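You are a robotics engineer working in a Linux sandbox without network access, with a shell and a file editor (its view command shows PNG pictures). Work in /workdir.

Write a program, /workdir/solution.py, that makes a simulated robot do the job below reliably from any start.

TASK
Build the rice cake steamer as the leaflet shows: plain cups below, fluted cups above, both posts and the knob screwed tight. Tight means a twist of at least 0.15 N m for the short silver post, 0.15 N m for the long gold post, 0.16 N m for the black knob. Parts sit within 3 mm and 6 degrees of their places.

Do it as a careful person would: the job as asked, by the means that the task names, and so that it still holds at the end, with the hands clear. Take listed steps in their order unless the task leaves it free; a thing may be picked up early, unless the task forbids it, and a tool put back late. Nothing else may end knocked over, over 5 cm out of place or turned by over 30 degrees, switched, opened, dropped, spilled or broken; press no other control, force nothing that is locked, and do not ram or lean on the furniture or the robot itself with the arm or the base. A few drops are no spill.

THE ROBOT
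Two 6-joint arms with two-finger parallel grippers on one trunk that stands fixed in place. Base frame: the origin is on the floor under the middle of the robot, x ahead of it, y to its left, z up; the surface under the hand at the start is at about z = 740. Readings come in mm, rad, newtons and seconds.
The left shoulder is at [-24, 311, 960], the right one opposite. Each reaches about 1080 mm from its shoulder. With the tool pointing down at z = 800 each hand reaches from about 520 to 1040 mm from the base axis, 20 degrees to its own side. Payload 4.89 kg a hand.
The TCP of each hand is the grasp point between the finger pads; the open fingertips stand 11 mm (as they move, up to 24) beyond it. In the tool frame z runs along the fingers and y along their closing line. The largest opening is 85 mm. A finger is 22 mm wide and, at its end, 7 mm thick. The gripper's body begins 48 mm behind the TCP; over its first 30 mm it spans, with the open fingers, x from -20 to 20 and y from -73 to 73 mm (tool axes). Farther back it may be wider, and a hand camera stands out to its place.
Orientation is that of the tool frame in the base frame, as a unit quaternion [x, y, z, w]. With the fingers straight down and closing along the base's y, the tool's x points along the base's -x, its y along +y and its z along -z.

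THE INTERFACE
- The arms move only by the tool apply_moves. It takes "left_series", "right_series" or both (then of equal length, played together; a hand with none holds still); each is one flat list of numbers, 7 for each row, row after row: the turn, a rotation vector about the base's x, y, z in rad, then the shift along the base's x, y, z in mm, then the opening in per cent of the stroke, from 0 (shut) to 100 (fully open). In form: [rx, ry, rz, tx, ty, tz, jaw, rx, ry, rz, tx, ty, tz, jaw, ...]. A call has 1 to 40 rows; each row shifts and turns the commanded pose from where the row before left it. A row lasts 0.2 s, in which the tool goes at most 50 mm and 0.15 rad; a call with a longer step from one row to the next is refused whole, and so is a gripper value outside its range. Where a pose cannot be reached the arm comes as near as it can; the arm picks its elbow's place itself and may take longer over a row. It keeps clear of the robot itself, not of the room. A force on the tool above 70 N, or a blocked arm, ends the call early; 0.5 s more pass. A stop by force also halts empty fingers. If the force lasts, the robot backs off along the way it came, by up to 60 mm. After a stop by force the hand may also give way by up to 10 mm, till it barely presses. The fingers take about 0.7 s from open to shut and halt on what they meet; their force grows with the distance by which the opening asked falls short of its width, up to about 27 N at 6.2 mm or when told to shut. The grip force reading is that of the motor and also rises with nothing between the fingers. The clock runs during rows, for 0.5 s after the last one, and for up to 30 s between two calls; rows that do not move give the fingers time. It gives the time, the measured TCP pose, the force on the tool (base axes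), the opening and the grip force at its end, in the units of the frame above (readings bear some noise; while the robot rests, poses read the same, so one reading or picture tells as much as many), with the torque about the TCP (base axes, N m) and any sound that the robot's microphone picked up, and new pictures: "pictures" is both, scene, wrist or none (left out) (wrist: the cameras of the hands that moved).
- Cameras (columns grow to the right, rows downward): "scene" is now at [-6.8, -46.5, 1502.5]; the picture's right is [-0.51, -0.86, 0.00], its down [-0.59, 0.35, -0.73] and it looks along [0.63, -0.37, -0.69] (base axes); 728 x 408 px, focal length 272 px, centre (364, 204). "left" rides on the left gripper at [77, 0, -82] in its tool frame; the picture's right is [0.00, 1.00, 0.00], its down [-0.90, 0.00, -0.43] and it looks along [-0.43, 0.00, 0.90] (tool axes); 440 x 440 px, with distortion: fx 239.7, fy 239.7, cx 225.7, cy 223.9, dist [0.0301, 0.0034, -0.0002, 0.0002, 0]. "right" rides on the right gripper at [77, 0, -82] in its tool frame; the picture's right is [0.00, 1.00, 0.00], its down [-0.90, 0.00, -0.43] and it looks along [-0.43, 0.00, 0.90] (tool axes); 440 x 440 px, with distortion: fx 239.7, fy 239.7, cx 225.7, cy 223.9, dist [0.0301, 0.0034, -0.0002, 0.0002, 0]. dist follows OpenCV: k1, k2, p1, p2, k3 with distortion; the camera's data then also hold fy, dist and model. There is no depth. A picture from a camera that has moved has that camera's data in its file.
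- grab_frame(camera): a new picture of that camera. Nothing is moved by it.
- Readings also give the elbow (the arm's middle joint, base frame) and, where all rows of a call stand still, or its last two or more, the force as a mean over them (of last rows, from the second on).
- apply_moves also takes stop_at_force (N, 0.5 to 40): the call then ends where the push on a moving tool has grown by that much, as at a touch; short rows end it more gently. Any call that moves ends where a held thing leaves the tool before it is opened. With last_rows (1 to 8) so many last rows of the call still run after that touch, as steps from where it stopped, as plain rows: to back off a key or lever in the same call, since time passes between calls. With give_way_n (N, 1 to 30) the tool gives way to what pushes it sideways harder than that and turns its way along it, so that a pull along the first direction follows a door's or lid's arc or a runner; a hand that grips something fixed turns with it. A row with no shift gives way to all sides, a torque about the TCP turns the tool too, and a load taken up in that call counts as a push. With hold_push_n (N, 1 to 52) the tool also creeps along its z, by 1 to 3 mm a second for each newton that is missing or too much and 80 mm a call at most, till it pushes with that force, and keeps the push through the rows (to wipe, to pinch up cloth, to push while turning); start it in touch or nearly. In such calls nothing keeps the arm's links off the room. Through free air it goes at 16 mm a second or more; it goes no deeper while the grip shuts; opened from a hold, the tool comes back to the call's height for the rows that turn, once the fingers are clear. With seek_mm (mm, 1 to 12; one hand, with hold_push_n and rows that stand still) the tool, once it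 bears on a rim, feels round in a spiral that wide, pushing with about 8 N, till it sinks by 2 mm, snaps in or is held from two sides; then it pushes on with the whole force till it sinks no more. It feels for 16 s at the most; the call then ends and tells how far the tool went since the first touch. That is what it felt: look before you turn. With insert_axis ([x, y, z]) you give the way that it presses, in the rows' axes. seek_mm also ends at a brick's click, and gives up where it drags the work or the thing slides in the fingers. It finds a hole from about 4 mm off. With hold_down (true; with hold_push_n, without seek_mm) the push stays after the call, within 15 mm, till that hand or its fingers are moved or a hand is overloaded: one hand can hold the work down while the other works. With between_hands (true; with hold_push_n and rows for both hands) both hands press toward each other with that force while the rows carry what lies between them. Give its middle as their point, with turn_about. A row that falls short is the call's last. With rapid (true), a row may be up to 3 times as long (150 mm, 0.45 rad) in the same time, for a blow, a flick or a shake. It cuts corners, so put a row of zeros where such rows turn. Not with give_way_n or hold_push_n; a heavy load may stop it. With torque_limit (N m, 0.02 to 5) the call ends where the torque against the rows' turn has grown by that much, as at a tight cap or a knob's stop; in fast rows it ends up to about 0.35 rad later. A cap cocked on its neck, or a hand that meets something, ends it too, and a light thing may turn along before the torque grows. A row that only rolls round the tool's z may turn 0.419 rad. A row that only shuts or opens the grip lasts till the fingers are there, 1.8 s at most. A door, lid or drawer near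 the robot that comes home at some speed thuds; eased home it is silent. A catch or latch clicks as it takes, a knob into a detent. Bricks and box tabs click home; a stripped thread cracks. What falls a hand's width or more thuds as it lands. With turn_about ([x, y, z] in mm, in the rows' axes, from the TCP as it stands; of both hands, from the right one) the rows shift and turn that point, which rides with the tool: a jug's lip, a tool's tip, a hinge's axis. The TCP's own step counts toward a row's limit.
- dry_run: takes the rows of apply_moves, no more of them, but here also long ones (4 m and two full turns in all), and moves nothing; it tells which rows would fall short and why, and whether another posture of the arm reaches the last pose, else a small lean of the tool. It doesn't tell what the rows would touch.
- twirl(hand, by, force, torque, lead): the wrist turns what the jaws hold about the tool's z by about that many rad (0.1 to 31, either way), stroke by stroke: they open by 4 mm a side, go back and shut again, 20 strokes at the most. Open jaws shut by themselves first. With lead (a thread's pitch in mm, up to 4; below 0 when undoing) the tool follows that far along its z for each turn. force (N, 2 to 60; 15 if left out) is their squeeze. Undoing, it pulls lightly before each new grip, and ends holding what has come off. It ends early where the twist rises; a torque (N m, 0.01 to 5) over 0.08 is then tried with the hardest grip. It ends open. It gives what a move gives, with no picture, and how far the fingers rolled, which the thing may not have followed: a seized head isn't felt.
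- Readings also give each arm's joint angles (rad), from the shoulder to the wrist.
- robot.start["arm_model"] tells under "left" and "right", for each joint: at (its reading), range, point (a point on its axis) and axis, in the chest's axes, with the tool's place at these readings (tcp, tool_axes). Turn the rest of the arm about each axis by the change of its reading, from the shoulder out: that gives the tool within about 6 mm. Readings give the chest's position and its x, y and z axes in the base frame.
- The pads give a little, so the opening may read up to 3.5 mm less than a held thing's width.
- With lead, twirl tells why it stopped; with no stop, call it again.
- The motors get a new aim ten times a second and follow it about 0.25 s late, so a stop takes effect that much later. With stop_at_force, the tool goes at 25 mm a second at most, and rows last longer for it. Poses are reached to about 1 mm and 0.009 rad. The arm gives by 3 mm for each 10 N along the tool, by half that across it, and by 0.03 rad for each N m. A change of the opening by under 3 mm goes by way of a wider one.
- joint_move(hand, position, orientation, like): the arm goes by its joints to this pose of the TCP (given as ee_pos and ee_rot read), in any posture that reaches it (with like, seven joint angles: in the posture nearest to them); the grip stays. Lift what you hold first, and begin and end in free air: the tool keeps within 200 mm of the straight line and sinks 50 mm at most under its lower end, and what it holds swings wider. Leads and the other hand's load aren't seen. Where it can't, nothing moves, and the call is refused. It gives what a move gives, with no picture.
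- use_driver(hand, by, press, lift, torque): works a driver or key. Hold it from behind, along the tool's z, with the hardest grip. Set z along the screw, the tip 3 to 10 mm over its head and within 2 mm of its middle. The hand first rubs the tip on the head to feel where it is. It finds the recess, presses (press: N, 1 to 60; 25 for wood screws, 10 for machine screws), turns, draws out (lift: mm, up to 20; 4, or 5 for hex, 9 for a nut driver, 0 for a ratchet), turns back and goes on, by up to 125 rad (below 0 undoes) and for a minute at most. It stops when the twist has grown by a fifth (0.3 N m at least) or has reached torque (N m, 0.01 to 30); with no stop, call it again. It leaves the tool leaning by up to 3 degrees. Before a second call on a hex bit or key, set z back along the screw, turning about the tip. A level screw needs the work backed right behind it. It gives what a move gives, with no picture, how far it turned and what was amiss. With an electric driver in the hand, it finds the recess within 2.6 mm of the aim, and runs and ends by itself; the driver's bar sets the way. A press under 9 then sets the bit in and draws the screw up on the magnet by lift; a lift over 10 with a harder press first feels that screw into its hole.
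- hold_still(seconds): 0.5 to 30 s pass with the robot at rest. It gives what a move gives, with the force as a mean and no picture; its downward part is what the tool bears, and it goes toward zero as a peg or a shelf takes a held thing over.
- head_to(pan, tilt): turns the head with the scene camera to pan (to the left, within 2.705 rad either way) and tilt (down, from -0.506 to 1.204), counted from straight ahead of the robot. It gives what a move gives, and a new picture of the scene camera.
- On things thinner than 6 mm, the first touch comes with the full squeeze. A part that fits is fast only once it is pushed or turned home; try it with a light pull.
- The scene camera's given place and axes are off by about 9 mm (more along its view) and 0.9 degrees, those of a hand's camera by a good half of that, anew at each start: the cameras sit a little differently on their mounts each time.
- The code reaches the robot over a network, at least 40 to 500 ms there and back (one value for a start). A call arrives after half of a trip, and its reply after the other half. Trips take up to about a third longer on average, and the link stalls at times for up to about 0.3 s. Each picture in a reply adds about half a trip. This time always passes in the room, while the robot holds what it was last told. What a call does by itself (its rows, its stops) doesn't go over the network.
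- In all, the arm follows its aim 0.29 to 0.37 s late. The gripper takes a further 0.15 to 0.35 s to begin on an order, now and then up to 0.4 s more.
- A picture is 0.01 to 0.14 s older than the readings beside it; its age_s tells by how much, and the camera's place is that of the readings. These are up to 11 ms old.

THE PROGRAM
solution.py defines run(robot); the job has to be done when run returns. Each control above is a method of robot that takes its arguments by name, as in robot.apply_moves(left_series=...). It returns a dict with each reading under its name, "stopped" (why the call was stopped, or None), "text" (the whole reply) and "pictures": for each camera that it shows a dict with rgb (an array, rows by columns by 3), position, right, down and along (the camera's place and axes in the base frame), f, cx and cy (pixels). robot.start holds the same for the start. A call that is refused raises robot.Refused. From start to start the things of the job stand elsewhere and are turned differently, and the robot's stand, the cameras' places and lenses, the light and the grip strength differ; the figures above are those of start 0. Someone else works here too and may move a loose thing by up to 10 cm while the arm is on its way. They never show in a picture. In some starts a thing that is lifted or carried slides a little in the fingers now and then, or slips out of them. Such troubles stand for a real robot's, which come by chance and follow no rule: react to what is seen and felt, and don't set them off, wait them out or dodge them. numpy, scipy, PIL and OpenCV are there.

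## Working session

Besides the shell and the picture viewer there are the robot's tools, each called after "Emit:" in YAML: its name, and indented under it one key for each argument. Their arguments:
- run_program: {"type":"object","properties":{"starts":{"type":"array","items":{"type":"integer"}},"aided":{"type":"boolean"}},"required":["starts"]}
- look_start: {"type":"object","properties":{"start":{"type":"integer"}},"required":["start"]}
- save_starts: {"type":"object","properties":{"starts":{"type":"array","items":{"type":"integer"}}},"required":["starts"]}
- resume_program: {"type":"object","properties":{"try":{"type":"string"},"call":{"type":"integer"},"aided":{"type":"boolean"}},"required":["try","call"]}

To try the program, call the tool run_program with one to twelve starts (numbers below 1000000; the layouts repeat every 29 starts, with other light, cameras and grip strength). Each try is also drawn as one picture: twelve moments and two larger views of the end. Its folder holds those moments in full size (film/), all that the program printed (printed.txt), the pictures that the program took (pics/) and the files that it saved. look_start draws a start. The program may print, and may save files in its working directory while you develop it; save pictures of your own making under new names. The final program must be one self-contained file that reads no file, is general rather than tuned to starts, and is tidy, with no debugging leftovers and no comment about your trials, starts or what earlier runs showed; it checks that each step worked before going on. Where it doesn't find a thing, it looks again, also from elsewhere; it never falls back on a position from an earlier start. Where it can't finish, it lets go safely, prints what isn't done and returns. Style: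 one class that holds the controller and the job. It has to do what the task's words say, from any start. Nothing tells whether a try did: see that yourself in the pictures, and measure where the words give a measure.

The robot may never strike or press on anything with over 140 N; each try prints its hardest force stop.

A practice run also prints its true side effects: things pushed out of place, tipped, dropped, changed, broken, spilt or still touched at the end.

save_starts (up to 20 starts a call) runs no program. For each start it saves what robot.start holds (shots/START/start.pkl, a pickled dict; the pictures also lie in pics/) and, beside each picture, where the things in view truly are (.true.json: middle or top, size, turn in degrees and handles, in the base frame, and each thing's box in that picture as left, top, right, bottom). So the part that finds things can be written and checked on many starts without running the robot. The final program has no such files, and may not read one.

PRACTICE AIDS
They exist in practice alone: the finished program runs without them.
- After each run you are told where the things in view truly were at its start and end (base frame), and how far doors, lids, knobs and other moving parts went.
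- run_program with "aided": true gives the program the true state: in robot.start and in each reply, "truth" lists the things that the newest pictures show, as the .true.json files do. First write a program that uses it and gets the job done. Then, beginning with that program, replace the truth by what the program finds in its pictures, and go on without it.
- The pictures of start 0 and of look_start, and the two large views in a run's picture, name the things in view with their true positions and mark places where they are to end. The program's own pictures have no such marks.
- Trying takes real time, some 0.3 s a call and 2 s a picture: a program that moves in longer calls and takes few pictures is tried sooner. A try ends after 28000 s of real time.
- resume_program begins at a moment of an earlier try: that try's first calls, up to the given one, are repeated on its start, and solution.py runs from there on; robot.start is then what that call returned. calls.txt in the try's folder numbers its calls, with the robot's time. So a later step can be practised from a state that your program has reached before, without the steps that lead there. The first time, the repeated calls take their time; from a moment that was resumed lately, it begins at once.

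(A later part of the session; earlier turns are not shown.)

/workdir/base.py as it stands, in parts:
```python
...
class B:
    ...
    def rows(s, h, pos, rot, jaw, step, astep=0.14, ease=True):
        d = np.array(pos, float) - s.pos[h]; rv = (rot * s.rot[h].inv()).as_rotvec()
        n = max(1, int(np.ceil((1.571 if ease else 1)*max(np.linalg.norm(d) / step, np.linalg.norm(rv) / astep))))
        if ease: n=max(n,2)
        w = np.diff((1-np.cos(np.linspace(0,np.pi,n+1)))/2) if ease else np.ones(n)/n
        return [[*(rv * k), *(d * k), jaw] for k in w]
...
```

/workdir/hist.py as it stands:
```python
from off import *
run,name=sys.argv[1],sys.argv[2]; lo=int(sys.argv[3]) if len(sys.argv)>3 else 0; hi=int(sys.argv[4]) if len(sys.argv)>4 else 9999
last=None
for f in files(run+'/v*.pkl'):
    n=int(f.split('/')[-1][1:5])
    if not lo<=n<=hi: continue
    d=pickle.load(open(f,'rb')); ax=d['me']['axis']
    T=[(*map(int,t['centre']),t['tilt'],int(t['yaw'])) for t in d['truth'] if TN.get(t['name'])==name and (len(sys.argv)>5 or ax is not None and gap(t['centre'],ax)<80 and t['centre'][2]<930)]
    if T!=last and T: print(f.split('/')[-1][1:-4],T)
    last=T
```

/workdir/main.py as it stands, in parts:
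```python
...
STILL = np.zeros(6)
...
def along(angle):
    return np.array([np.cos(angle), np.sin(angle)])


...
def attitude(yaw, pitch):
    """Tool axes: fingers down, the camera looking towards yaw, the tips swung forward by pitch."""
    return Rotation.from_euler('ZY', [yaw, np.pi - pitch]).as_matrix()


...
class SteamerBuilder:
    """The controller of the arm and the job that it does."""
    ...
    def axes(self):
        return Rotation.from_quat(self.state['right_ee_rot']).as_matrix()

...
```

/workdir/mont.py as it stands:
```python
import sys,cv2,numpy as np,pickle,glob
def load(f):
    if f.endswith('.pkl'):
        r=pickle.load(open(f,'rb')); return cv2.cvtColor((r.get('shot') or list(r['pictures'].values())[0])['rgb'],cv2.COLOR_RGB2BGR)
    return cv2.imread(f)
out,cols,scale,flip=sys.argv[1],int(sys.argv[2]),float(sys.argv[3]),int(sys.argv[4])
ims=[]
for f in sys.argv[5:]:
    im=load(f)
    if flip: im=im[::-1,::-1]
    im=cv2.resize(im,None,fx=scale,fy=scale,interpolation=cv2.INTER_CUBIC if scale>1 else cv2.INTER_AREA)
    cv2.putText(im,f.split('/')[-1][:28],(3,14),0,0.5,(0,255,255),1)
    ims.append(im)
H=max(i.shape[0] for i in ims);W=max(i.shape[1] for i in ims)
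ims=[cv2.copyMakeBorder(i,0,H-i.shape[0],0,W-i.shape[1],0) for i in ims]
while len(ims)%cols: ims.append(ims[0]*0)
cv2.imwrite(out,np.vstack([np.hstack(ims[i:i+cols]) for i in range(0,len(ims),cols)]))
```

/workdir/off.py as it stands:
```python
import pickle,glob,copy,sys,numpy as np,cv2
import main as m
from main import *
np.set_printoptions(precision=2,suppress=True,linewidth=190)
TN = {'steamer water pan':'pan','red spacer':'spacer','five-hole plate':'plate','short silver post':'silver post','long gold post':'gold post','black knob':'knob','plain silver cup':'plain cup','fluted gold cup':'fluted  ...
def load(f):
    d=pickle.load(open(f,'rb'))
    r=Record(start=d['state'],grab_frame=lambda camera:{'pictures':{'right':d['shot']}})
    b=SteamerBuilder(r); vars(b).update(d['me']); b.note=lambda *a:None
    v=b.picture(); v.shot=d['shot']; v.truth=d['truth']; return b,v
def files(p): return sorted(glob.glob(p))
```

View /workdir/runs/016_start4/film.png

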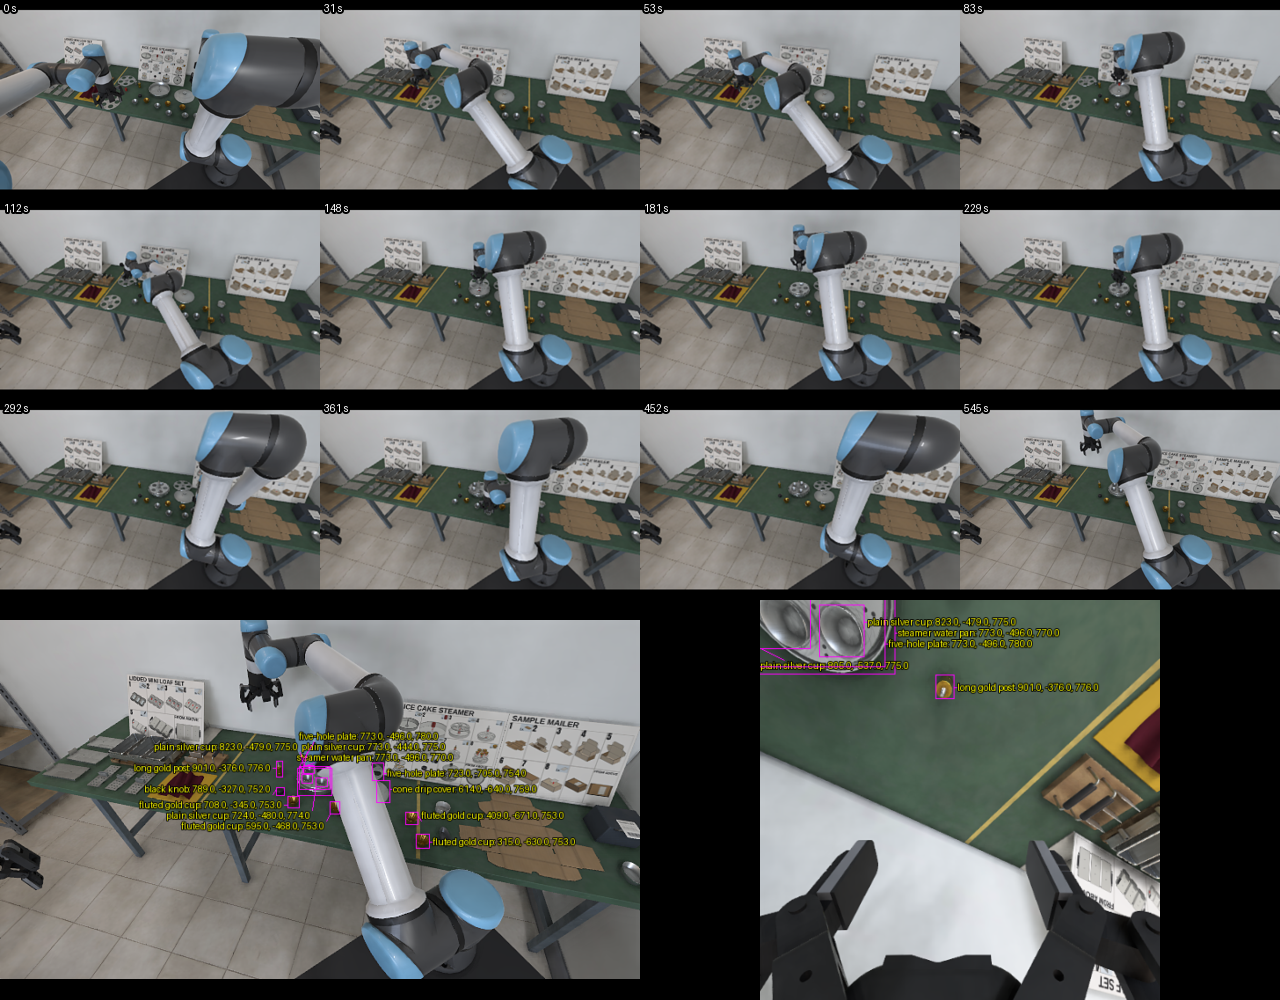

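```bash
cd /workdir && grep -n -E "^ +#(46[2-9]|47[0-9]|48[0-9]|49[0-9]|50[0-9]) " runs/016_start9/log.txt | cut -c1-230 | sed 's/^[0-9]*: *//' | sed "s/{'hold_push_n'/{hp/" ; grep screwed runs/016_start9/log.txt | tail -1; python3 hist.py runs/016_start9 knob 455 600; grep -E "^ +#(16[2-8]) " runs/016_start9/log.txt | cut -c1-250; python3 hist.py runs/016_start9 'plain cup' 140 300
```

```text
#462 t=771.9 move<pick rows=4  p=[517.9, -468.6, 793.7] F=[-0.5, -0.4, -0.6] Tz=-0.04 w=46.3 g=0.0 q7=0.185 
#463 t=774.1 shift<pick rows=8 {'stop_at_force': 5} p=[518.7, -467.6, 768.6] F=[-1.0, 0.5, 0.5] Tz=-0.03 w=46.3 g=0.1 q7=0.188 
#465 t=775.7 grip<pick rows=1  p=[518.8, -467.6, 768.7] F=[0.0, -0.3, -0.1] Tz=-0.01 w=31.6 g=43.1 q7=0.188 
#467 t=777.1 shift<pick rows=3  p=[517.8, -467.0, 781.1] F=[-0.8, 0.2, -0.7] Tz=-0.02 w=31.6 g=44.5 q7=0.188 
#468 t=781.2 move<travel rows=17  p=[795.0, -529.0, 1033.4] F=[0.2, 0.2, 0.3] Tz=0.03 w=31.6 g=44.0 q7=0.264 
#470 t=783.3 move<hold_over rows=6  p=[756.2, -504.3, 954.5] F=[0.0, 0.3, 0.3] Tz=0.01 w=31.6 g=43.2 q7=0.278 
#472 t=784.7 shift<settle rows=3  p=[758.1, -503.1, 943.6] F=[0.3, 0.5, -0.8] Tz=-0.02 w=31.6 g=43.9 q7=0.279 
#473 t=787.0 shift<lower rows=10 {'stop_at_force': 3} p=[757.2, -504.5, 932.6] F=[-1.8, -0.2, 0.0] Tz=0.02 w=31.6 g=43.7 q7=0.276 ["stopped in row 9 (right hand): the force on the tool changed by as much as was asked; the co
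#475 t=789.7 roll<screw_on rows=9 {hp: 5, 'torque_limit': 0.14} p=[757.6, -504.7, 932.2] F=[-0.6, -0.1, 4.6] Tz=0.01 w=31.6 g=43.3 q7=2.848 
#476 t=791.3 grip<screw_on rows=1  p=[757.5, -504.7, 932.2] F=[0.1, 0.0, 0.2] Tz=0.0 w=40.3 g=0.1 q7=2.85 
#477 t=794.8 roll<screw_on rows=14  p=[757.9, -504.6, 929.3] F=[-0.7, 0.3, -0.1] Tz=0.01 w=40.3 g=0.0 q7=-2.651 
#478 t=796.2 grip<screw_on rows=1  p=[757.7, -504.7, 929.4] F=[0.8, 0.1, -0.1] Tz=-0.02 w=31.8 g=43.9 q7=-2.649 
#479 t=800.7 roll<screw_on rows=19 {hp: 5, 'torque_limit': 0.14} p=[757.5, -504.9, 928.4] F=[-0.3, 0.5, 3.8] Tz=0.01 w=31.8 g=43.8 q7=2.85 
#480 t=802.4 grip<screw_on rows=1  p=[757.5, -504.9, 928.4] F=[-0.3, -0.2, -0.1] Tz=0.0 w=40.3 g=0.1 q7=2.85 
#481 t=805.8 roll<screw_on rows=14  p=[757.9, -505.5, 928.6] F=[-0.7, 0.1, -0.2] Tz=0.0 w=40.3 g=0.3 q7=-2.651 
#482 t=807.3 grip<screw_on rows=1  p=[758.0, -505.4, 928.8] F=[-0.4, -0.4, -0.4] Tz=0.04 w=31.7 g=43.8 q7=-2.649 
#483 t=811.7 roll<screw_on rows=19 {hp: 5, 'torque_limit': 0.14} p=[757.7, -505.1, 928.0] F=[0.0, 0.1, 4.9] Tz=0.06 w=31.7 g=44.1 q7=2.852 
#484 t=813.4 grip<screw_on rows=1  p=[757.7, -505.1, 928.1] F=[0.2, 0.6, -0.7] Tz=-0.01 w=40.0 g=0.2 q7=2.85 
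#485 t=817.0 roll<screw_on rows=14  p=[757.4, -504.7, 928.6] F=[-0.9, -0.1, 0.5] Tz=-0.05 w=40.0 g=0.0 q7=-2.653 
#486 t=818.4 grip<screw_on rows=1  p=[757.5, -505.0, 928.5] F=[0.2, -0.7, 0.5] Tz=-0.03 w=30.4 g=43.8 q7=-2.653 
#487 t=823.0 roll<screw_on rows=19 {hp: 5, 'torque_limit': 0.14} p=[757.4, -505.1, 927.5] F=[-0.6, -0.9, 4.5] Tz=0.03 w=30.4 g=43.7 q7=2.852 
#488 t=824.7 grip<screw_on rows=1  p=[757.4, -505.1, 927.6] F=[1.2, 0.0, 0.0] Tz=-0.01 w=40.5 g=0.1 q7=2.854 
#489 t=828.1 roll<screw_on rows=14  p=[757.4, -505.3, 926.0] F=[-0.3, 0.8, -1.0] Tz=0.0 w=40.5 g=0.0 q7=-2.648 
#490 t=829.4 grip<screw_on rows=1  p=[757.5, -505.2, 926.1] F=[1.0, -0.1, 0.2] Tz=-0.01 w=31.0 g=44.2 q7=-2.648 
#491 t=833.8 roll<screw_on rows=19 {hp: 5, 'torque_limit': 0.14} p=[757.7, -505.0, 925.1] F=[-1.2, -0.5, 6.5] Tz=0.04 w=31.0 g=43.1 q7=2.854 
#492 t=835.7 grip<screw_on rows=1  p=[757.7, -505.0, 925.1] F=[0.4, -0.3, 0.0] Tz=0.01 w=40.0 g=0.1 q7=2.854 
#493 t=839.2 roll<screw_on rows=14  p=[757.8, -506.0, 926.5] F=[0.0, 0.0, 0.1] Tz=0.02 w=40.0 g=0.0 q7=-2.648 
#494 t=840.6 grip<screw_on rows=1  p=[758.0, -505.9, 926.7] F=[0.2, 1.8, 0.3] Tz=0.01 w=32.0 g=44.1 q7=-2.646 
#495 t=841.5 roll<screw_on rows=1 {hp: 5, 'torque_limit': 0.14} p=[757.9, -506.0, 926.7] F=[-0.3, 0.1, 4.0] Tz=0.05 w=32.0 g=44.1 q7=-2.489 
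#496 t=842.3 roll<screw_on rows=1 {hp: 9, 'hold_down': True} p=[757.9, -506.0, 926.7] F=[-1.5, -0.4, 6.8] Tz=0.01 w=32.0 g=43.8 q7=-2.368 
#497 t=843.2 roll<screw_on rows=1 {hp: 9, 'hold_down': True} p=[757.8, -506.1, 926.7] F=[-2.2, -0.1, 9.8] Tz=0.03 w=32.0 g=43.6 q7=-2.25 
#498 t=844.0 roll<screw_on rows=1 {hp: 9, 'hold_down': True} p=[757.7, -506.1, 926.6] F=[-0.8, -0.1, 8.8] Tz=0.03 w=32.0 g=43.8 q7=-2.129 
#499 t=844.9 roll<screw_on rows=1 {hp: 9, 'hold_down': True} p=[757.6, -506.1, 926.6] F=[-1.4, -0.5, 10.0] Tz=0.02 w=32.0 g=44.0 q7=-2.005 
#500 t=845.7 roll<screw_on rows=1 {hp: 9, 'hold_down': True} p=[757.6, -506.1, 926.6] F=[-1.6, 0.8, 7.2] Tz=0.01 w=32.0 g=43.8 q7=-1.887 
#501 t=846.6 roll<screw_on rows=1 {hp: 9, 'hold_down': True} p=[757.6, -506.2, 926.6] F=[-4.4, 2.1, 10.9] Tz=0.06 w=32.0 g=44.2 q7=-1.768 
#502 t=847.5 roll<screw_on rows=1 {hp: 9, 'hold_down': True} p=[757.4, -506.1, 926.6] F=[-1.6, 0.7, 7.8] Tz=0.03 w=32.0 g=43.9 q7=-1.648 
#503 t=848.3 roll<screw_on rows=1 {hp: 9, 'hold_down': True} p=[757.5, -506.1, 926.5] F=[-5.4, 1.6, 10.7] Tz=0.03 w=32.0 g=43.9 q7=-1.522 
#504 t=849.2 roll<screw_on rows=1 {hp: 9, 'hold_down': True} p=[757.5, -506.1, 926.5] F=[-3.9, 2.6, 8.3] Tz=0.01 w=32.0 g=44.2 q7=-1.405 
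#505 t=850.0 roll<screw_on rows=1 {hp: 9, 'hold_down': True} p=[757.5, -506.1, 926.5] F=[-5.0, 1.6, 9.7] Tz=0.0 w=32.0 g=44.1 q7=-1.283 
#506 t=850.9 roll<screw_on rows=1 {hp: 9, 'hold_down': True} p=[757.5, -506.0, 926.5] F=[-4.1, 2.6, 9.0] Tz=0.05 w=32.0 g=43.6 q7=-1.166 
#507 t=851.7 roll<screw_on rows=1 {hp: 9, 'hold_down': True} p=[757.5, -505.9, 926.5] F=[-5.2, 1.6, 11.2] Tz=0.06 w=32.0 g=44.3 q7=-1.044 
#508 t=852.6 roll<screw_on rows=1 {hp: 9, 'hold_down': True} p=[757.6, -505.9, 926.4] F=[-3.2, 2.5, 7.5] Tz=0.03 w=32.0 g=43.6 q7=-0.925 
#509 t=853.4 roll<screw_on rows=1 {hp: 9, 'hold_down': True} p=[757.6, -505.8, 926.4] F=[-3.4, 2.3, 10.3] Tz=0.08 w=32.0 g=43.8 q7=-0.806 
577 screwed 34.08 -2.20 [0, 1, 3, 3, 2, 1, 6, 3, 3, 1, 0, 5, 6, 3, 8, 3, 3, 6, 0, 1, 5, 3, 2, -1, 1, 6, 1, 2, 3, 2, 6, 1, 5, 3, 4, 1, 4, 2, 1, 3, 1, -1, 3, -2, 5, 4, 2, 4, 3, 4, 3, 2, 1, 1, 4, 3, 3, 4, 8, 3, 7, 5, -1, 1, 2, 2, 6, 1, -1, 3, 2, 2, 2, 3, 4, 7, 1, 3, 5, 1]
0474_thread_on [(757, -505, 916, 0, -25)]
0581_find_stack [(758, -506, 911, 0, -178)]
  #162 t=283.3 move<hold_over rows=22  p=[770.7, -458.0, 827.1] F=[0.1, 0.4, 0.0] Tz=0.01 w=43.8 g=40.4 q7=1.714 
  #164 t=284.6 shift<settle rows=3  p=[776.3, -456.6, 818.0] F=[0.3, 0.0, -0.2] Tz=0.0 w=43.8 g=40.3 q7=1.717 
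  #165 t=285.7 shift<settle rows=2  p=[775.7, -457.6, 818.1] F=[0.1, -0.1, -1.1] Tz=-0.03 w=43.8 g=40.2 q7=1.716 
  #166 t=287.2 shift<lower rows=10 {'stop_at_force': 3} p=[776.8, -457.1, 811.9] F=[0.4, -0.8, 0.5] Tz=0.02 w=43.8 g=39.9 q7=1.717 ["stopped in row 5 (right hand): the force on the tool changed by as much as was asked; the commanded pose now lies on 
  #168 t=290.2 shift<persist rows=11  p=[779.0, -457.9, 906.2] F=[0.1, 0.4, -0.5] Tz=0.01 w=43.8 g=39.8 q7=1.717 
0144_find_stack [(791, -530, 916, 0, -46)]
0146_hold_over [(804, -505, 803, 0, -17)]
0149_place_cup [(806, -508, 777, 0, -17)]
0153_pick [(806, -508, 775, 0, -18)]
0161_find_stack [(789, -527, 914, 0, 165), (806, -508, 775, 0, -18)]
0163_hold_over [(771, -458, 803, 0, 86), (806, -508, 775, 0, -18)]
0167_place_cup [(777, -457, 788, 0, 86), (806, -508, 775, 0, -18)]
0169_persist [(779, -457, 882, 0, 86), (806, -508, 775, 0, -18)]
0175_pick [(806, -508, 775, 0, -18)]
0183_find_stack [(806, -508, 775, 0, -18), (793, -530, 913, 1, 170)]
0185_hold_over [(806, -508, 775, 0, -18), (774, -457, 806, 0, 91)]
0188_place_cup [(806, -508, 775, 0, -18), (774, -456, 775, 0, 91)]
0192_pick [(806, -508, 775, 0, -18)]
0200_find_stack [(793, -530, 912, 1, 131), (806, -508, 775, 0, -18), (774, -456, 775, 0, 92)]
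0202_hold_over [(716, -470, 804, 1, 125), (806, -508, 775, 0, -18), (774, -456, 775, 0, 92)]
0205_place_cup [(717, -471, 775, 1, 125), (808, -509, 775, 0, -19), (776, -457, 774, 0, 91)]
0212_pick [(717, -471, 775, 1, 125), (808, -509, 775, 0, -19)]
0216_look_at [(717, -471, 775, 1, 125), (808, -509, 775, 0, -19), (776, -457, 774, 0, 91)]
0221_pick [(717, -471, 775, 1, 125), (808, -509, 775, 0, -19)]
0226_find_stack [(792, -532, 914, 0, -91), (717, -471, 775, 1, 125), (808, -509, 775, 0, -19), (776, -457, 774, 0, 91)]
0228_hold_over [(713, -531, 806, 1, -27), (717, -471, 775, 1, 125), (808, -509, 775, 0, -19), (776, -457, 774, 0, 91)]
0231_place_cup [(712, -531, 775, 1, -27), (717, -471, 775, 1, 125), (808, -509, 775, 0, -19), (776, -457, 774, 0, 91)]
0235_pick [(712, -532, 773, 1, -28), (717, -471, 775, 1, 125), (808, -509, 775, 0, -19)]
0243_find_stack [(712, -532, 773, 1, -28), (793, -531, 910, 0, 71), (717, -471, 775, 1, 125), (808, -509, 775, 0, -19), (776, -457, 774, 0, 91)]
0245_hold_over [(712, -532, 773, 1, -28), (769, -557, 804, 0, 28), (717, -471, 775, 1, 125), (808, -509, 775, 0, -19), (776, -457, 774, 0, 91)]
0248_place_cup [(712, -532, 773, 1, -28), (769, -555, 775, 0, 28), (717, -471, 775, 1, 125), (808, -509, 775, 0, -18), (777, -457, 774, 0, 91)]
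0257_pick [(712, -532, 773, 1, -28), (769, -555, 775, 0, 28), (717, -471, 775, 1, 125), (808, -509, 775, 0, -18)]
0263_persist [(712, -532, 773, 1, -28), (769, -555, 775, 0, 28), (717, -471, 775, 1, 125), (808, -509, 775, 0, -18), (777, -457, 774, 0, 91)]
0265_look_at [(712, -532, 773, 1, -28), (769, -555, 775, 0, 28), (717, -471, 775, 1, 125), (808, -509, 775, 0, -18)]
0267_look_at [(712, -532, 773, 1, -28), (769, -555, 775, 0, 28), (717, -471, 775, 1, 125), (808, -509, 775, 0, -18), (777, -457, 774, 0, 91)]
0269_look_at [(712, -532, 773, 1, -28), (769, -555, 775, 0, 28), (717, -471, 775, 1, 125), (808, -509, 775, 0, -18)]
0271_look_at [(712, -532, 773, 1, -28), (769, -555, 775, 0, 28), (717, -471, 775, 1, 125), (808, -509, 775, 0, -18), (777, -457, 774, 0, 91)]
0275_look_at [(712, -532, 773, 1, -28), (769, -555, 775, 0, 28), (717, -471, 775, 1, 125), (808, -509, 775, 0, -18)]
0277_pick [(712, -532, 773, 1, -28), (769, -555, 775, 0, 28), (717, -471, 775, 1, 125), (808, -509, 775, 0, -18), (777, -457, 774, 0, 91)]
0280_pick [(712, -532, 773, 1, -28), (769, -555, 775, 0, 28), (717, -471, 775, 1, 125), (808, -509, 775, 0, -18)]
0285_find_stack [(712, -532, 773, 1, -28), (769, -555, 775, 0, 28), (717, -471, 775, 1, 125), (808, -509, 775, 0, -18), (777, -457, 774, 0, 91)]
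0296_pick [(712, -532, 773, 1, -28), (769, -555, 775, 0, 28), (717, -471, 775, 1, 125), (808, -509, 775, 0, -18)]
0299_pick [(712, -532, 773, 1, -28), (769, -555, 775, 0, 28), (717, -471, 775, 1, 125), (808, -509, 775, 0, -18), (777, -457, 774, 0, 91)]
```

```bash
cd /workdir && python3 mont.py /tmp/m.png 4 1 1 runs/016_start3/v000[3579]* runs/016_start9/v0165* runs/016_start9/v0167* runs/016_start9/v0460* runs/016_start9/v0461* runs/016_start9/v0464* runs/016_start9/v0474* 2>&1 | tail -1; ls runs/016_start9 | grep v04[5-9] | tr '\n' ' '; ls runs/016_start9 | grep v016 | tr '\n' ' '; ls runs/016_start9 | grep v02[56] | tr '\n' ' '
```

```text
TypeError: 'NoneType' object is not subscriptable
v0455_thread_on.pkl v0459_find_stack.pkl v0461_pick.pkl v0464_pick.pkl v0466_pick.pkl v0469_find_stack.pkl v0471_hold_over.pkl v0474_thread_on.pkl v0161_find_stack.pkl v0163_hold_over.pkl v0167_place_cup.pkl v0169_persist.pkl v0252_find_stack.pkl v0254_pick.pkl v0257_pick.pkl v0259_pick.pkl v0263_persist.pkl v0265_look_at.pkl v0267_look_at.pkl v0269_look_at.pkl 
```

```bash
cd /workdir && python3 mont.py /tmp/m.png 4 1 1 runs/016_start3/v000[357]* runs/016_start9/v0167* runs/016_start9/v0461* runs/016_start9/v0464* runs/016_start9/v0466* runs/016_start9/v0471* runs/016_start9/v0259* runs/016_start9/v0263* runs/016_start9/v0355* runs/016_start9/v0361*; grep -E "^ +#(57[0-9]|25[89]|26[0-3]) " runs/016_start9/log.txt | cut -c1-250; python3 hist.py runs/016_start9 plate 250 282 all
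```

```text
  #258 t=431.6 grip<pick rows=1  p=[890.8, -374.2, 767.7] F=[0.3, 0.5, 0.3] Tz=0.04 w=23.1 g=43.8 q7=0.483 
  #260 t=432.9 shift<pick rows=3  p=[890.1, -372.9, 780.0] F=[0.0, -0.1, -1.2] Tz=-0.02 w=23.1 g=43.9 q7=0.485 
  #261 t=435.1 move<travel rows=12  p=[848.8, -414.2, 912.5] F=[0.9, -0.4, -1.6] Tz=0.0 w=0.0 g=35.7 q7=0.436 ['stopped in row 9 (right hand): the held thing left the tool; the commanded pose is now the measured one']
  #262 t=436.2 shift<persist rows=2  p=[848.9, -411.7, 916.6] F=[0.3, 0.0, -0.1] Tz=0.02 w=0.0 g=35.3 q7=0.438 
  #570 t=909.8 roll<screw_on rows=1 {'hold_push_n': 9, 'hold_down': True} p=[758.8, -506.2, 925.3] F=[0.2, -0.8, 7.6] Tz=0.02 w=31.6 g=43.9 q7=0.517 
  #571 t=910.6 roll<screw_on rows=1 {'hold_push_n': 9, 'hold_down': True} p=[758.7, -506.2, 925.2] F=[1.0, 0.2, 9.2] Tz=0.03 w=31.6 g=43.8 q7=0.641 
  #572 t=911.5 roll<screw_on rows=1 {'hold_push_n': 9, 'hold_down': True} p=[758.7, -506.3, 925.2] F=[1.5, -0.3, 9.2] Tz=0.04 w=31.6 g=44.6 q7=0.761 
  #573 t=912.3 roll<screw_on rows=1 {'hold_push_n': 9, 'hold_down': True} p=[758.7, -506.3, 925.2] F=[-0.2, -0.2, 9.1] Tz=0.07 w=31.6 g=43.8 q7=0.883 
  #574 t=913.2 roll<screw_on rows=1 {'hold_push_n': 9, 'hold_down': True} p=[758.5, -506.2, 925.1] F=[1.5, -1.7, 10.6] Tz=0.01 w=31.6 g=43.6 q7=1.0 
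  #575 t=914.0 roll<screw_on rows=1 {'hold_push_n': 9, 'hold_down': True} p=[758.5, -506.3, 925.1] F=[1.2, -0.7, 7.3] Tz=0.03 w=31.6 g=43.8 q7=1.119 
  #576 t=914.9 roll<screw_on rows=1 {'hold_push_n': 9, 'hold_down': True} p=[758.5, -506.2, 925.0] F=[-0.4, -2.8, 9.0] Tz=0.05 w=31.6 g=44.3 q7=1.239 
  #577 t=915.7 roll<screw_on rows=1 {'hold_push_n': 9, 'hold_down': True} p=[758.5, -506.0, 924.5] F=[-1.3, -2.3, 10.4] Tz=0.01 w=31.6 g=43.8 q7=1.358 
  #578 t=917.0 grip<let_go rows=1  p=[757.8, -505.4, 920.7] F=[0.0, -0.1, 0.5] Tz=0.01 w=39.3 g=0.1 q7=1.358 
  #579 t=918.4 shift<let_go rows=4  p=[758.3, -504.8, 953.2] F=[-0.4, -0.3, 0.4] Tz=0.02 w=39.3 g=0.0 q7=1.36 
0252_find_stack [(891, -374, 748, 0, -138), (757, -505, 780, 0, 121)]
0259_pick [(890, -374, 748, 0, -138), (757, -505, 780, 0, 121)]
0263_persist [(890, -372, 748, 0, -146), (757, -505, 780, 0, 121)]
```

View /tmp/m.png

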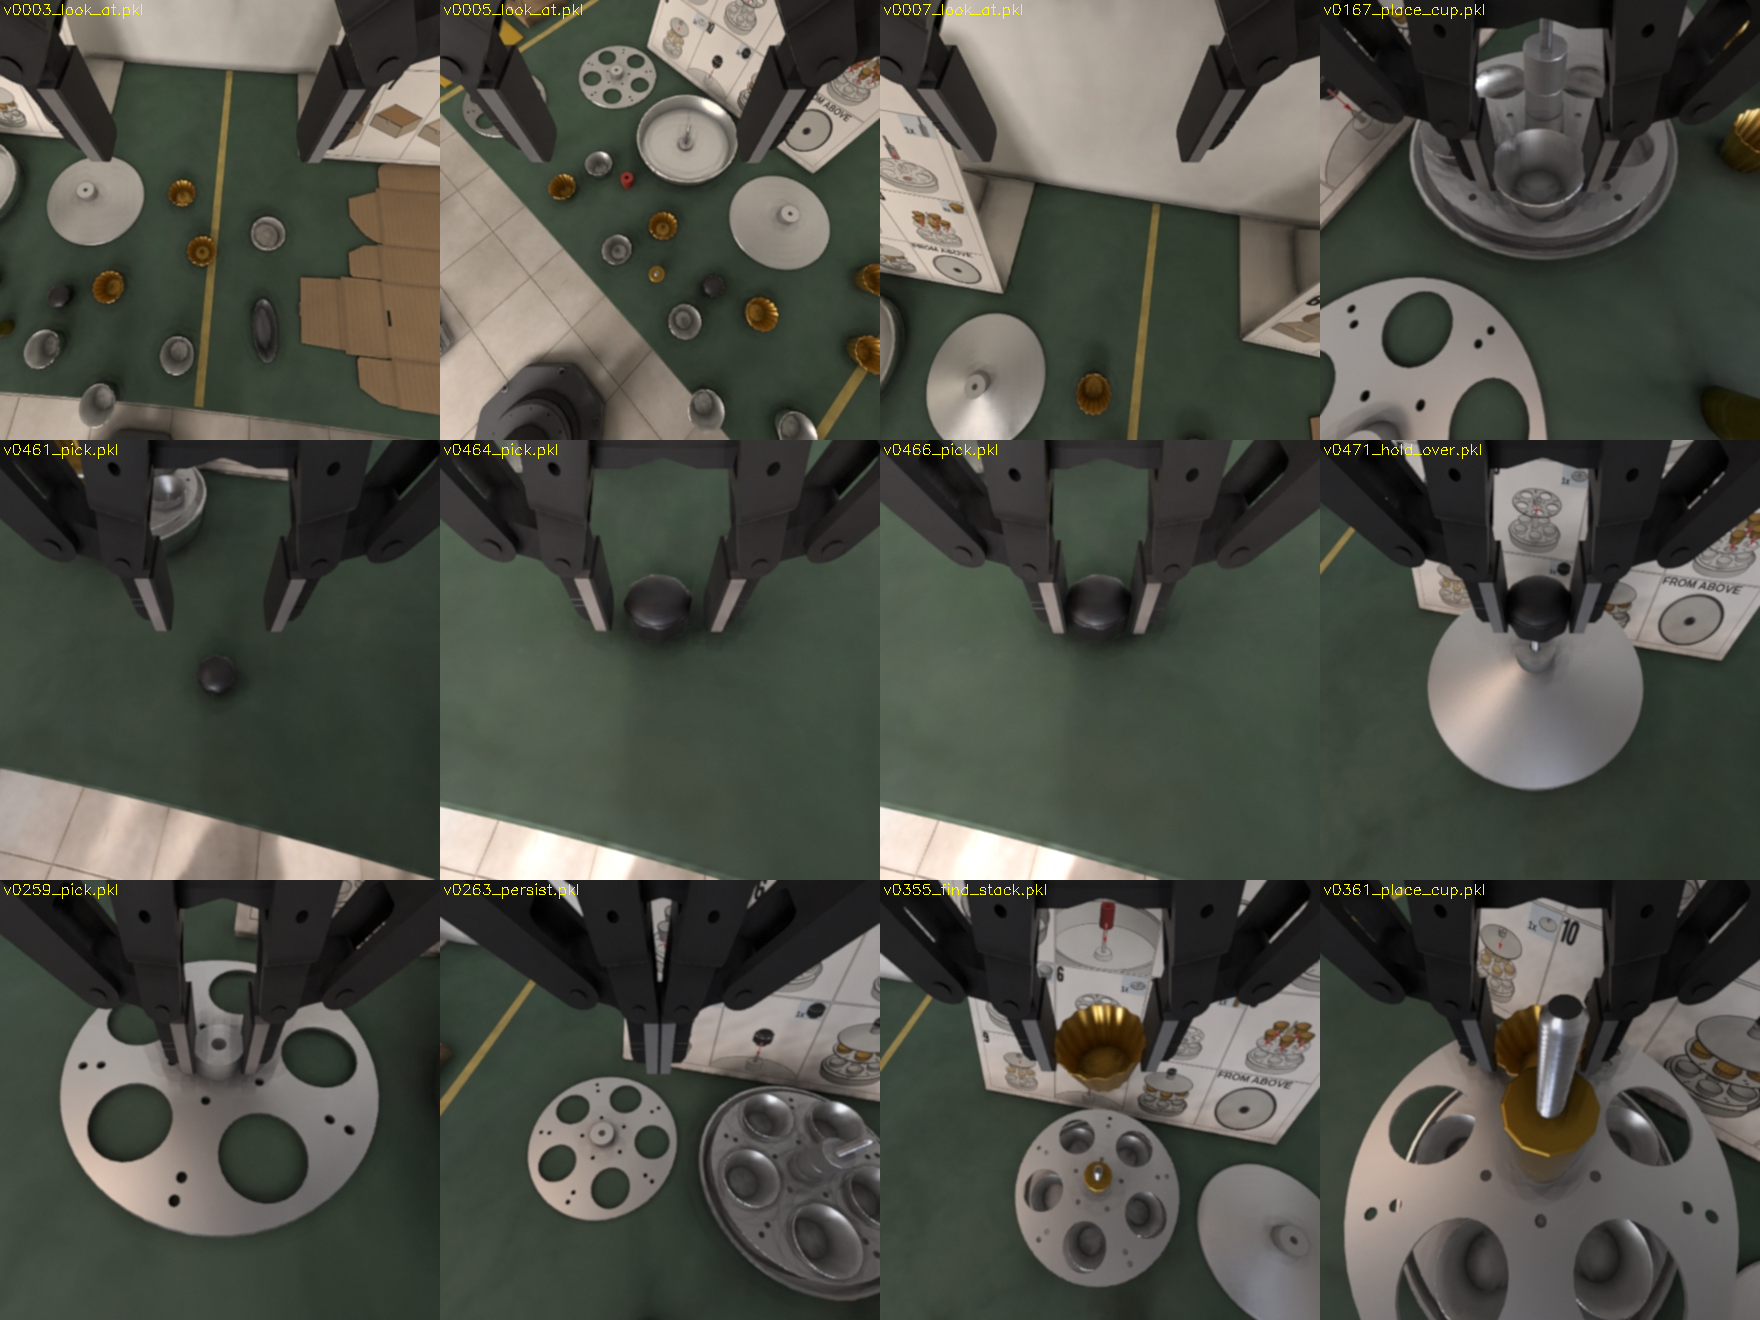

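```bash
cd /workdir && sed -n 160,168p runs/016_start9/calls.txt | cut -c1-300; ls runs/016_start9 | grep -v '^v0'; grep -o "stopped in row.*" runs/016_start9/log.txt | sed 's/row [0-9]*//' | sort | uniq -c; grep -E "^ +#(14[5-9]|15[0-9]|16[0-2]) " runs/016_start9/log.txt | cut -c1-150
```

```text
160 278.0 s apply_moves
161 278.0 s grab_frame
162 283.3 s apply_moves
163 283.3 s grab_frame
164 284.6 s apply_moves
165 285.7 s apply_moves
166 287.2 s apply_moves
167 287.3 s grab_frame
168 290.2 s apply_moves
calls.txt
film
film.png
log.txt
pics
printed.txt
solution.py
      2 stopped in  (right hand): it sank and bears again, or is held from two sides; the commanded pose is now the measured one']
      7 stopped in  (right hand): the force on the tool changed by as much as was asked; the commanded pose now lies on the row's line, as far along as the tool g"]
      8 stopped in  (right hand): the force on the tool changed by as much as was asked; the commanded pose now lies on the row's line, as far along as the tool go"]
      1 stopped in  (right hand): the held thing left the tool; the commanded pose is now the measured one']
  #145 t=255.7 move<hold_over rows=12  p=[804.4, -505.0, 827.9] F=[0.5, 0.4, -0.1] Tz=0.0 w=43.3 g=43.5 q7=-0.215 
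  #147 t=257.0 shift<settle rows=3  p=[805.7, -505.9, 816.0] F=[-0.3, 0.1, -0.1] Tz=0.01 w=43.3 g=43.8 q7=-0.216 
  #148 t=259.5 shift<lower rows=9 {'stop_at_force': 3} p=[805.9, -507.7, 801.1] F=[-0.4, 0.1, 0.2] Tz=0.0 w=43.3 g=43.4 q7=-0.218 ["stopped in row 9 (
  #150 t=260.9 grip<let_go rows=1  p=[805.8, -507.6, 801.2] F=[-0.8, -0.9, 0.0] Tz=0.0 w=53.1 g=0.1 q7=-0.218 
  #151 t=262.1 shift<let_go rows=3  p=[806.9, -507.2, 826.2] F=[0.4, -0.2, -0.2] Tz=-0.04 w=53.1 g=0.0 q7=-0.216 
  #152 t=266.7 move<travel rows=18  p=[464.5, -430.8, 860.0] F=[-0.1, 0.2, 0.0] Tz=-0.02 w=59.8 g=0.0 q7=0.227 
  #154 t=268.6 move<pick rows=4  p=[466.1, -429.2, 796.8] F=[0.4, -0.7, -0.6] Tz=0.0 w=59.8 g=0.2 q7=0.229 
  #155 t=270.5 shift<pick rows=6 {'stop_at_force': 5} p=[466.5, -430.9, 777.6] F=[-0.5, 0.1, 0.5] Tz=0.0 w=59.8 g=0.0 q7=0.223 
  #157 t=272.6 grip<pick rows=1  p=[466.5, -430.9, 777.7] F=[-0.1, 0.7, 3.4] Tz=0.0 w=44.9 g=43.9 q7=0.223 
  #159 t=273.9 shift<pick rows=3  p=[466.8, -431.4, 789.3] F=[-0.7, -0.4, -0.7] Tz=-0.02 w=44.9 g=43.9 q7=0.223 
  #160 t=278.0 move<travel rows=17  p=[789.4, -527.6, 937.6] F=[0.3, 0.6, -0.2] Tz=0.06 w=43.8 g=40.2 q7=0.262 
  #162 t=283.3 move<hold_over rows=22  p=[770.7, -458.0, 827.1] F=[0.1, 0.4, 0.0] Tz=0.01 w=43.8 g=40.4 q7=1.714 
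```

```bash
cd /workdir && cat > exp1.py <<'E'

def run(robot):
    np.set_printoptions(precision=1, suppress=True, linewidth=200)
    b = SteamerBuilder(robot); b.note = lambda *a: None
    log = open('log.txt', 'w')
    S = Record(p=b.tcp, R=b.axes, ang=np.array(b.angles))
    def play(rows, tag, **o):
        series = [float(v) for r in rows for v in (*r, 60)]
        b.state = robot.apply_moves(right_series=series, **o)
        for r in rows:
            S.p = S.p + r[3:]; S.R = Rotation.from_rotvec(r[:3]).as_matrix() @ S.R
        log.write(f"{tag:8s} t={b.state['clock']} err={b.tcp - S.p} rot={1000 * Rotation.from_matrix(b.axes @ S.R.T).as_rotvec()} q={b.state['right_joint angles']} {b.state['stopped'] or ''}\n")
    def move(goal, yaw, tag):
        shift, turn = np.array(goal) - S.p, np.array([yaw, 0]) - S.ang
        count = max(2, int(np.ceil(max(np.linalg.norm(shift) / 30, np.linalg.norm(turn) / 0.085))))
        sh = (1 - np.cos(np.linspace(0, np.pi, count + 1))) / 2; axes = S.R; rows = []
        for a, c in zip(sh, sh[1:]):
            new = attitude(*(S.ang + c * turn)); rows.append([*Rotation.from_matrix(new @ axes.T).as_rotvec(), *(c - a) * shift]); axes = new
        S.ang = np.array([yaw, 0]); play(rows + [STILL], tag)
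    rng = np.random.default_rng(0)
    for k in range(7):
        move([790, -528, 1010], -0.55, 'look')
        ang = -0.55 + (k - 3) * 0.5
        xy = np.array([755, -504]) + 52 * along(ang + np.pi * (k % 2))
        move([*xy, 1010], ang, 'over')
        move([*xy, 900], ang, 'down')
        for i in range(2): play([STILL], 'still')
        for i in range(2): play([[0, 0, 0, 0, 0, -4]] * 3 + [STILL], 'd12')
        e = (S.p - b.tcp) * [1, 1, 0]
        play([[0, 0, 0, *e], STILL], 'fix'); S.p = S.p - e
        play([STILL], 'still')
        for i in range(3): play([[0, 0, 0, 0, 0, -2]] * 3 + [STILL], 'guard', stop_at_force=3)
        S.p = S.p + e
E
cat main.py exp1.py > solution.py
```

```text
(no output)
```

Emit:
run_program:
  starts: [9]
  aided: true

```text
start 9: the program ran to its end; ended at 130 s after 84 calls; force stops 0; side effects: none; picture: runs/017_start9/film.png
truly, at the start (base frame, mm): steamer water pan middle [750.0, -502.0, 770.0], turned -134.0 degrees; red spacer middle [1016.0, -309.0, 752.0], turned -64.0 degrees; five-hole plate middle [891.0, -374.0, 748.0], turned -138.0 degrees; plain silver cup middle [565.0, -382.0, 753.0], turned -102.0 degrees; plain silver cup middle [466.0, -430.0, 753.0], turned 149.0 degrees; plain silver cup middle [464.0, -592.0, 753.0], turned 131.0 degrees; plain silver cup middle [424.0, -521.0, 753.0], turned -46.0 degrees; plain silver cup middle [404.0, -655.0, 753.0], turned 170.0 degrees; five-hole plate middle [820.0, -180.0, 748.0], turned 127.0 degrees; fluted gold cup middle [613.0, -447.0, 753.0], turned 134.0 degrees; fluted gold cup middle [623.0, -297.0, 753.0], turned -28.0 degrees; fluted gold cup middle [497.0, -724.0, 753.0], turned -88.0 degrees; fluted gold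 cup middle [538.0, -538.0, 753.0], turned -45.0 degrees; fluted gold cup middle [332.0, -736.0, 753.0], turned -151.0 degrees; cone drip cover middle [607.0, -647.0, 759.0], turned -136.0 degrees; short silver post middle [656.0, -362.0, 771.0], turned 120.0 degrees
truly, at the end (base frame, mm): steamer water pan middle [750.0, -502.0, 770.0], turned -134.0 degrees; red spacer middle [1016.0, -309.0, 752.0], turned -64.0 degrees; five-hole plate middle [891.0, -374.0, 748.0], turned -138.0 degrees; plain silver cup middle [565.0, -382.0, 753.0], turned -102.0 degrees; plain silver cup middle [466.0, -430.0, 753.0], turned 149.0 degrees; plain silver cup middle [404.0, -655.0, 753.0], turned 170.0 degrees; five-hole plate middle [820.0, -180.0, 748.0], turned 127.0 degrees; fluted gold cup middle [613.0, -447.0, 753.0], turned 134.0 degrees; fluted gold cup middle [623.0, -297.0, 753.0], turned -28.0 degrees; fluted gold cup middle [497.0, -724.0, 753.0], turned -88.0 degrees; fluted gold cup middle [332.0, -736.0, 753.0], turned -151.0 degrees; short silver post middle [656.0, -362.0, 771.0], turned 120.0 degrees; long gold post middle [732.0, -327.0, 776.0], turned 159.0 degrees; black knob middle [519.0, -467.0, 752.0], turned -25.0 degrees; leaflet middle [892.0, -659.0, 873.0], turned -135.0 degrees; carrying handle middle [1075.0, -212.0, 778.0], turned -135.0 degrees
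```

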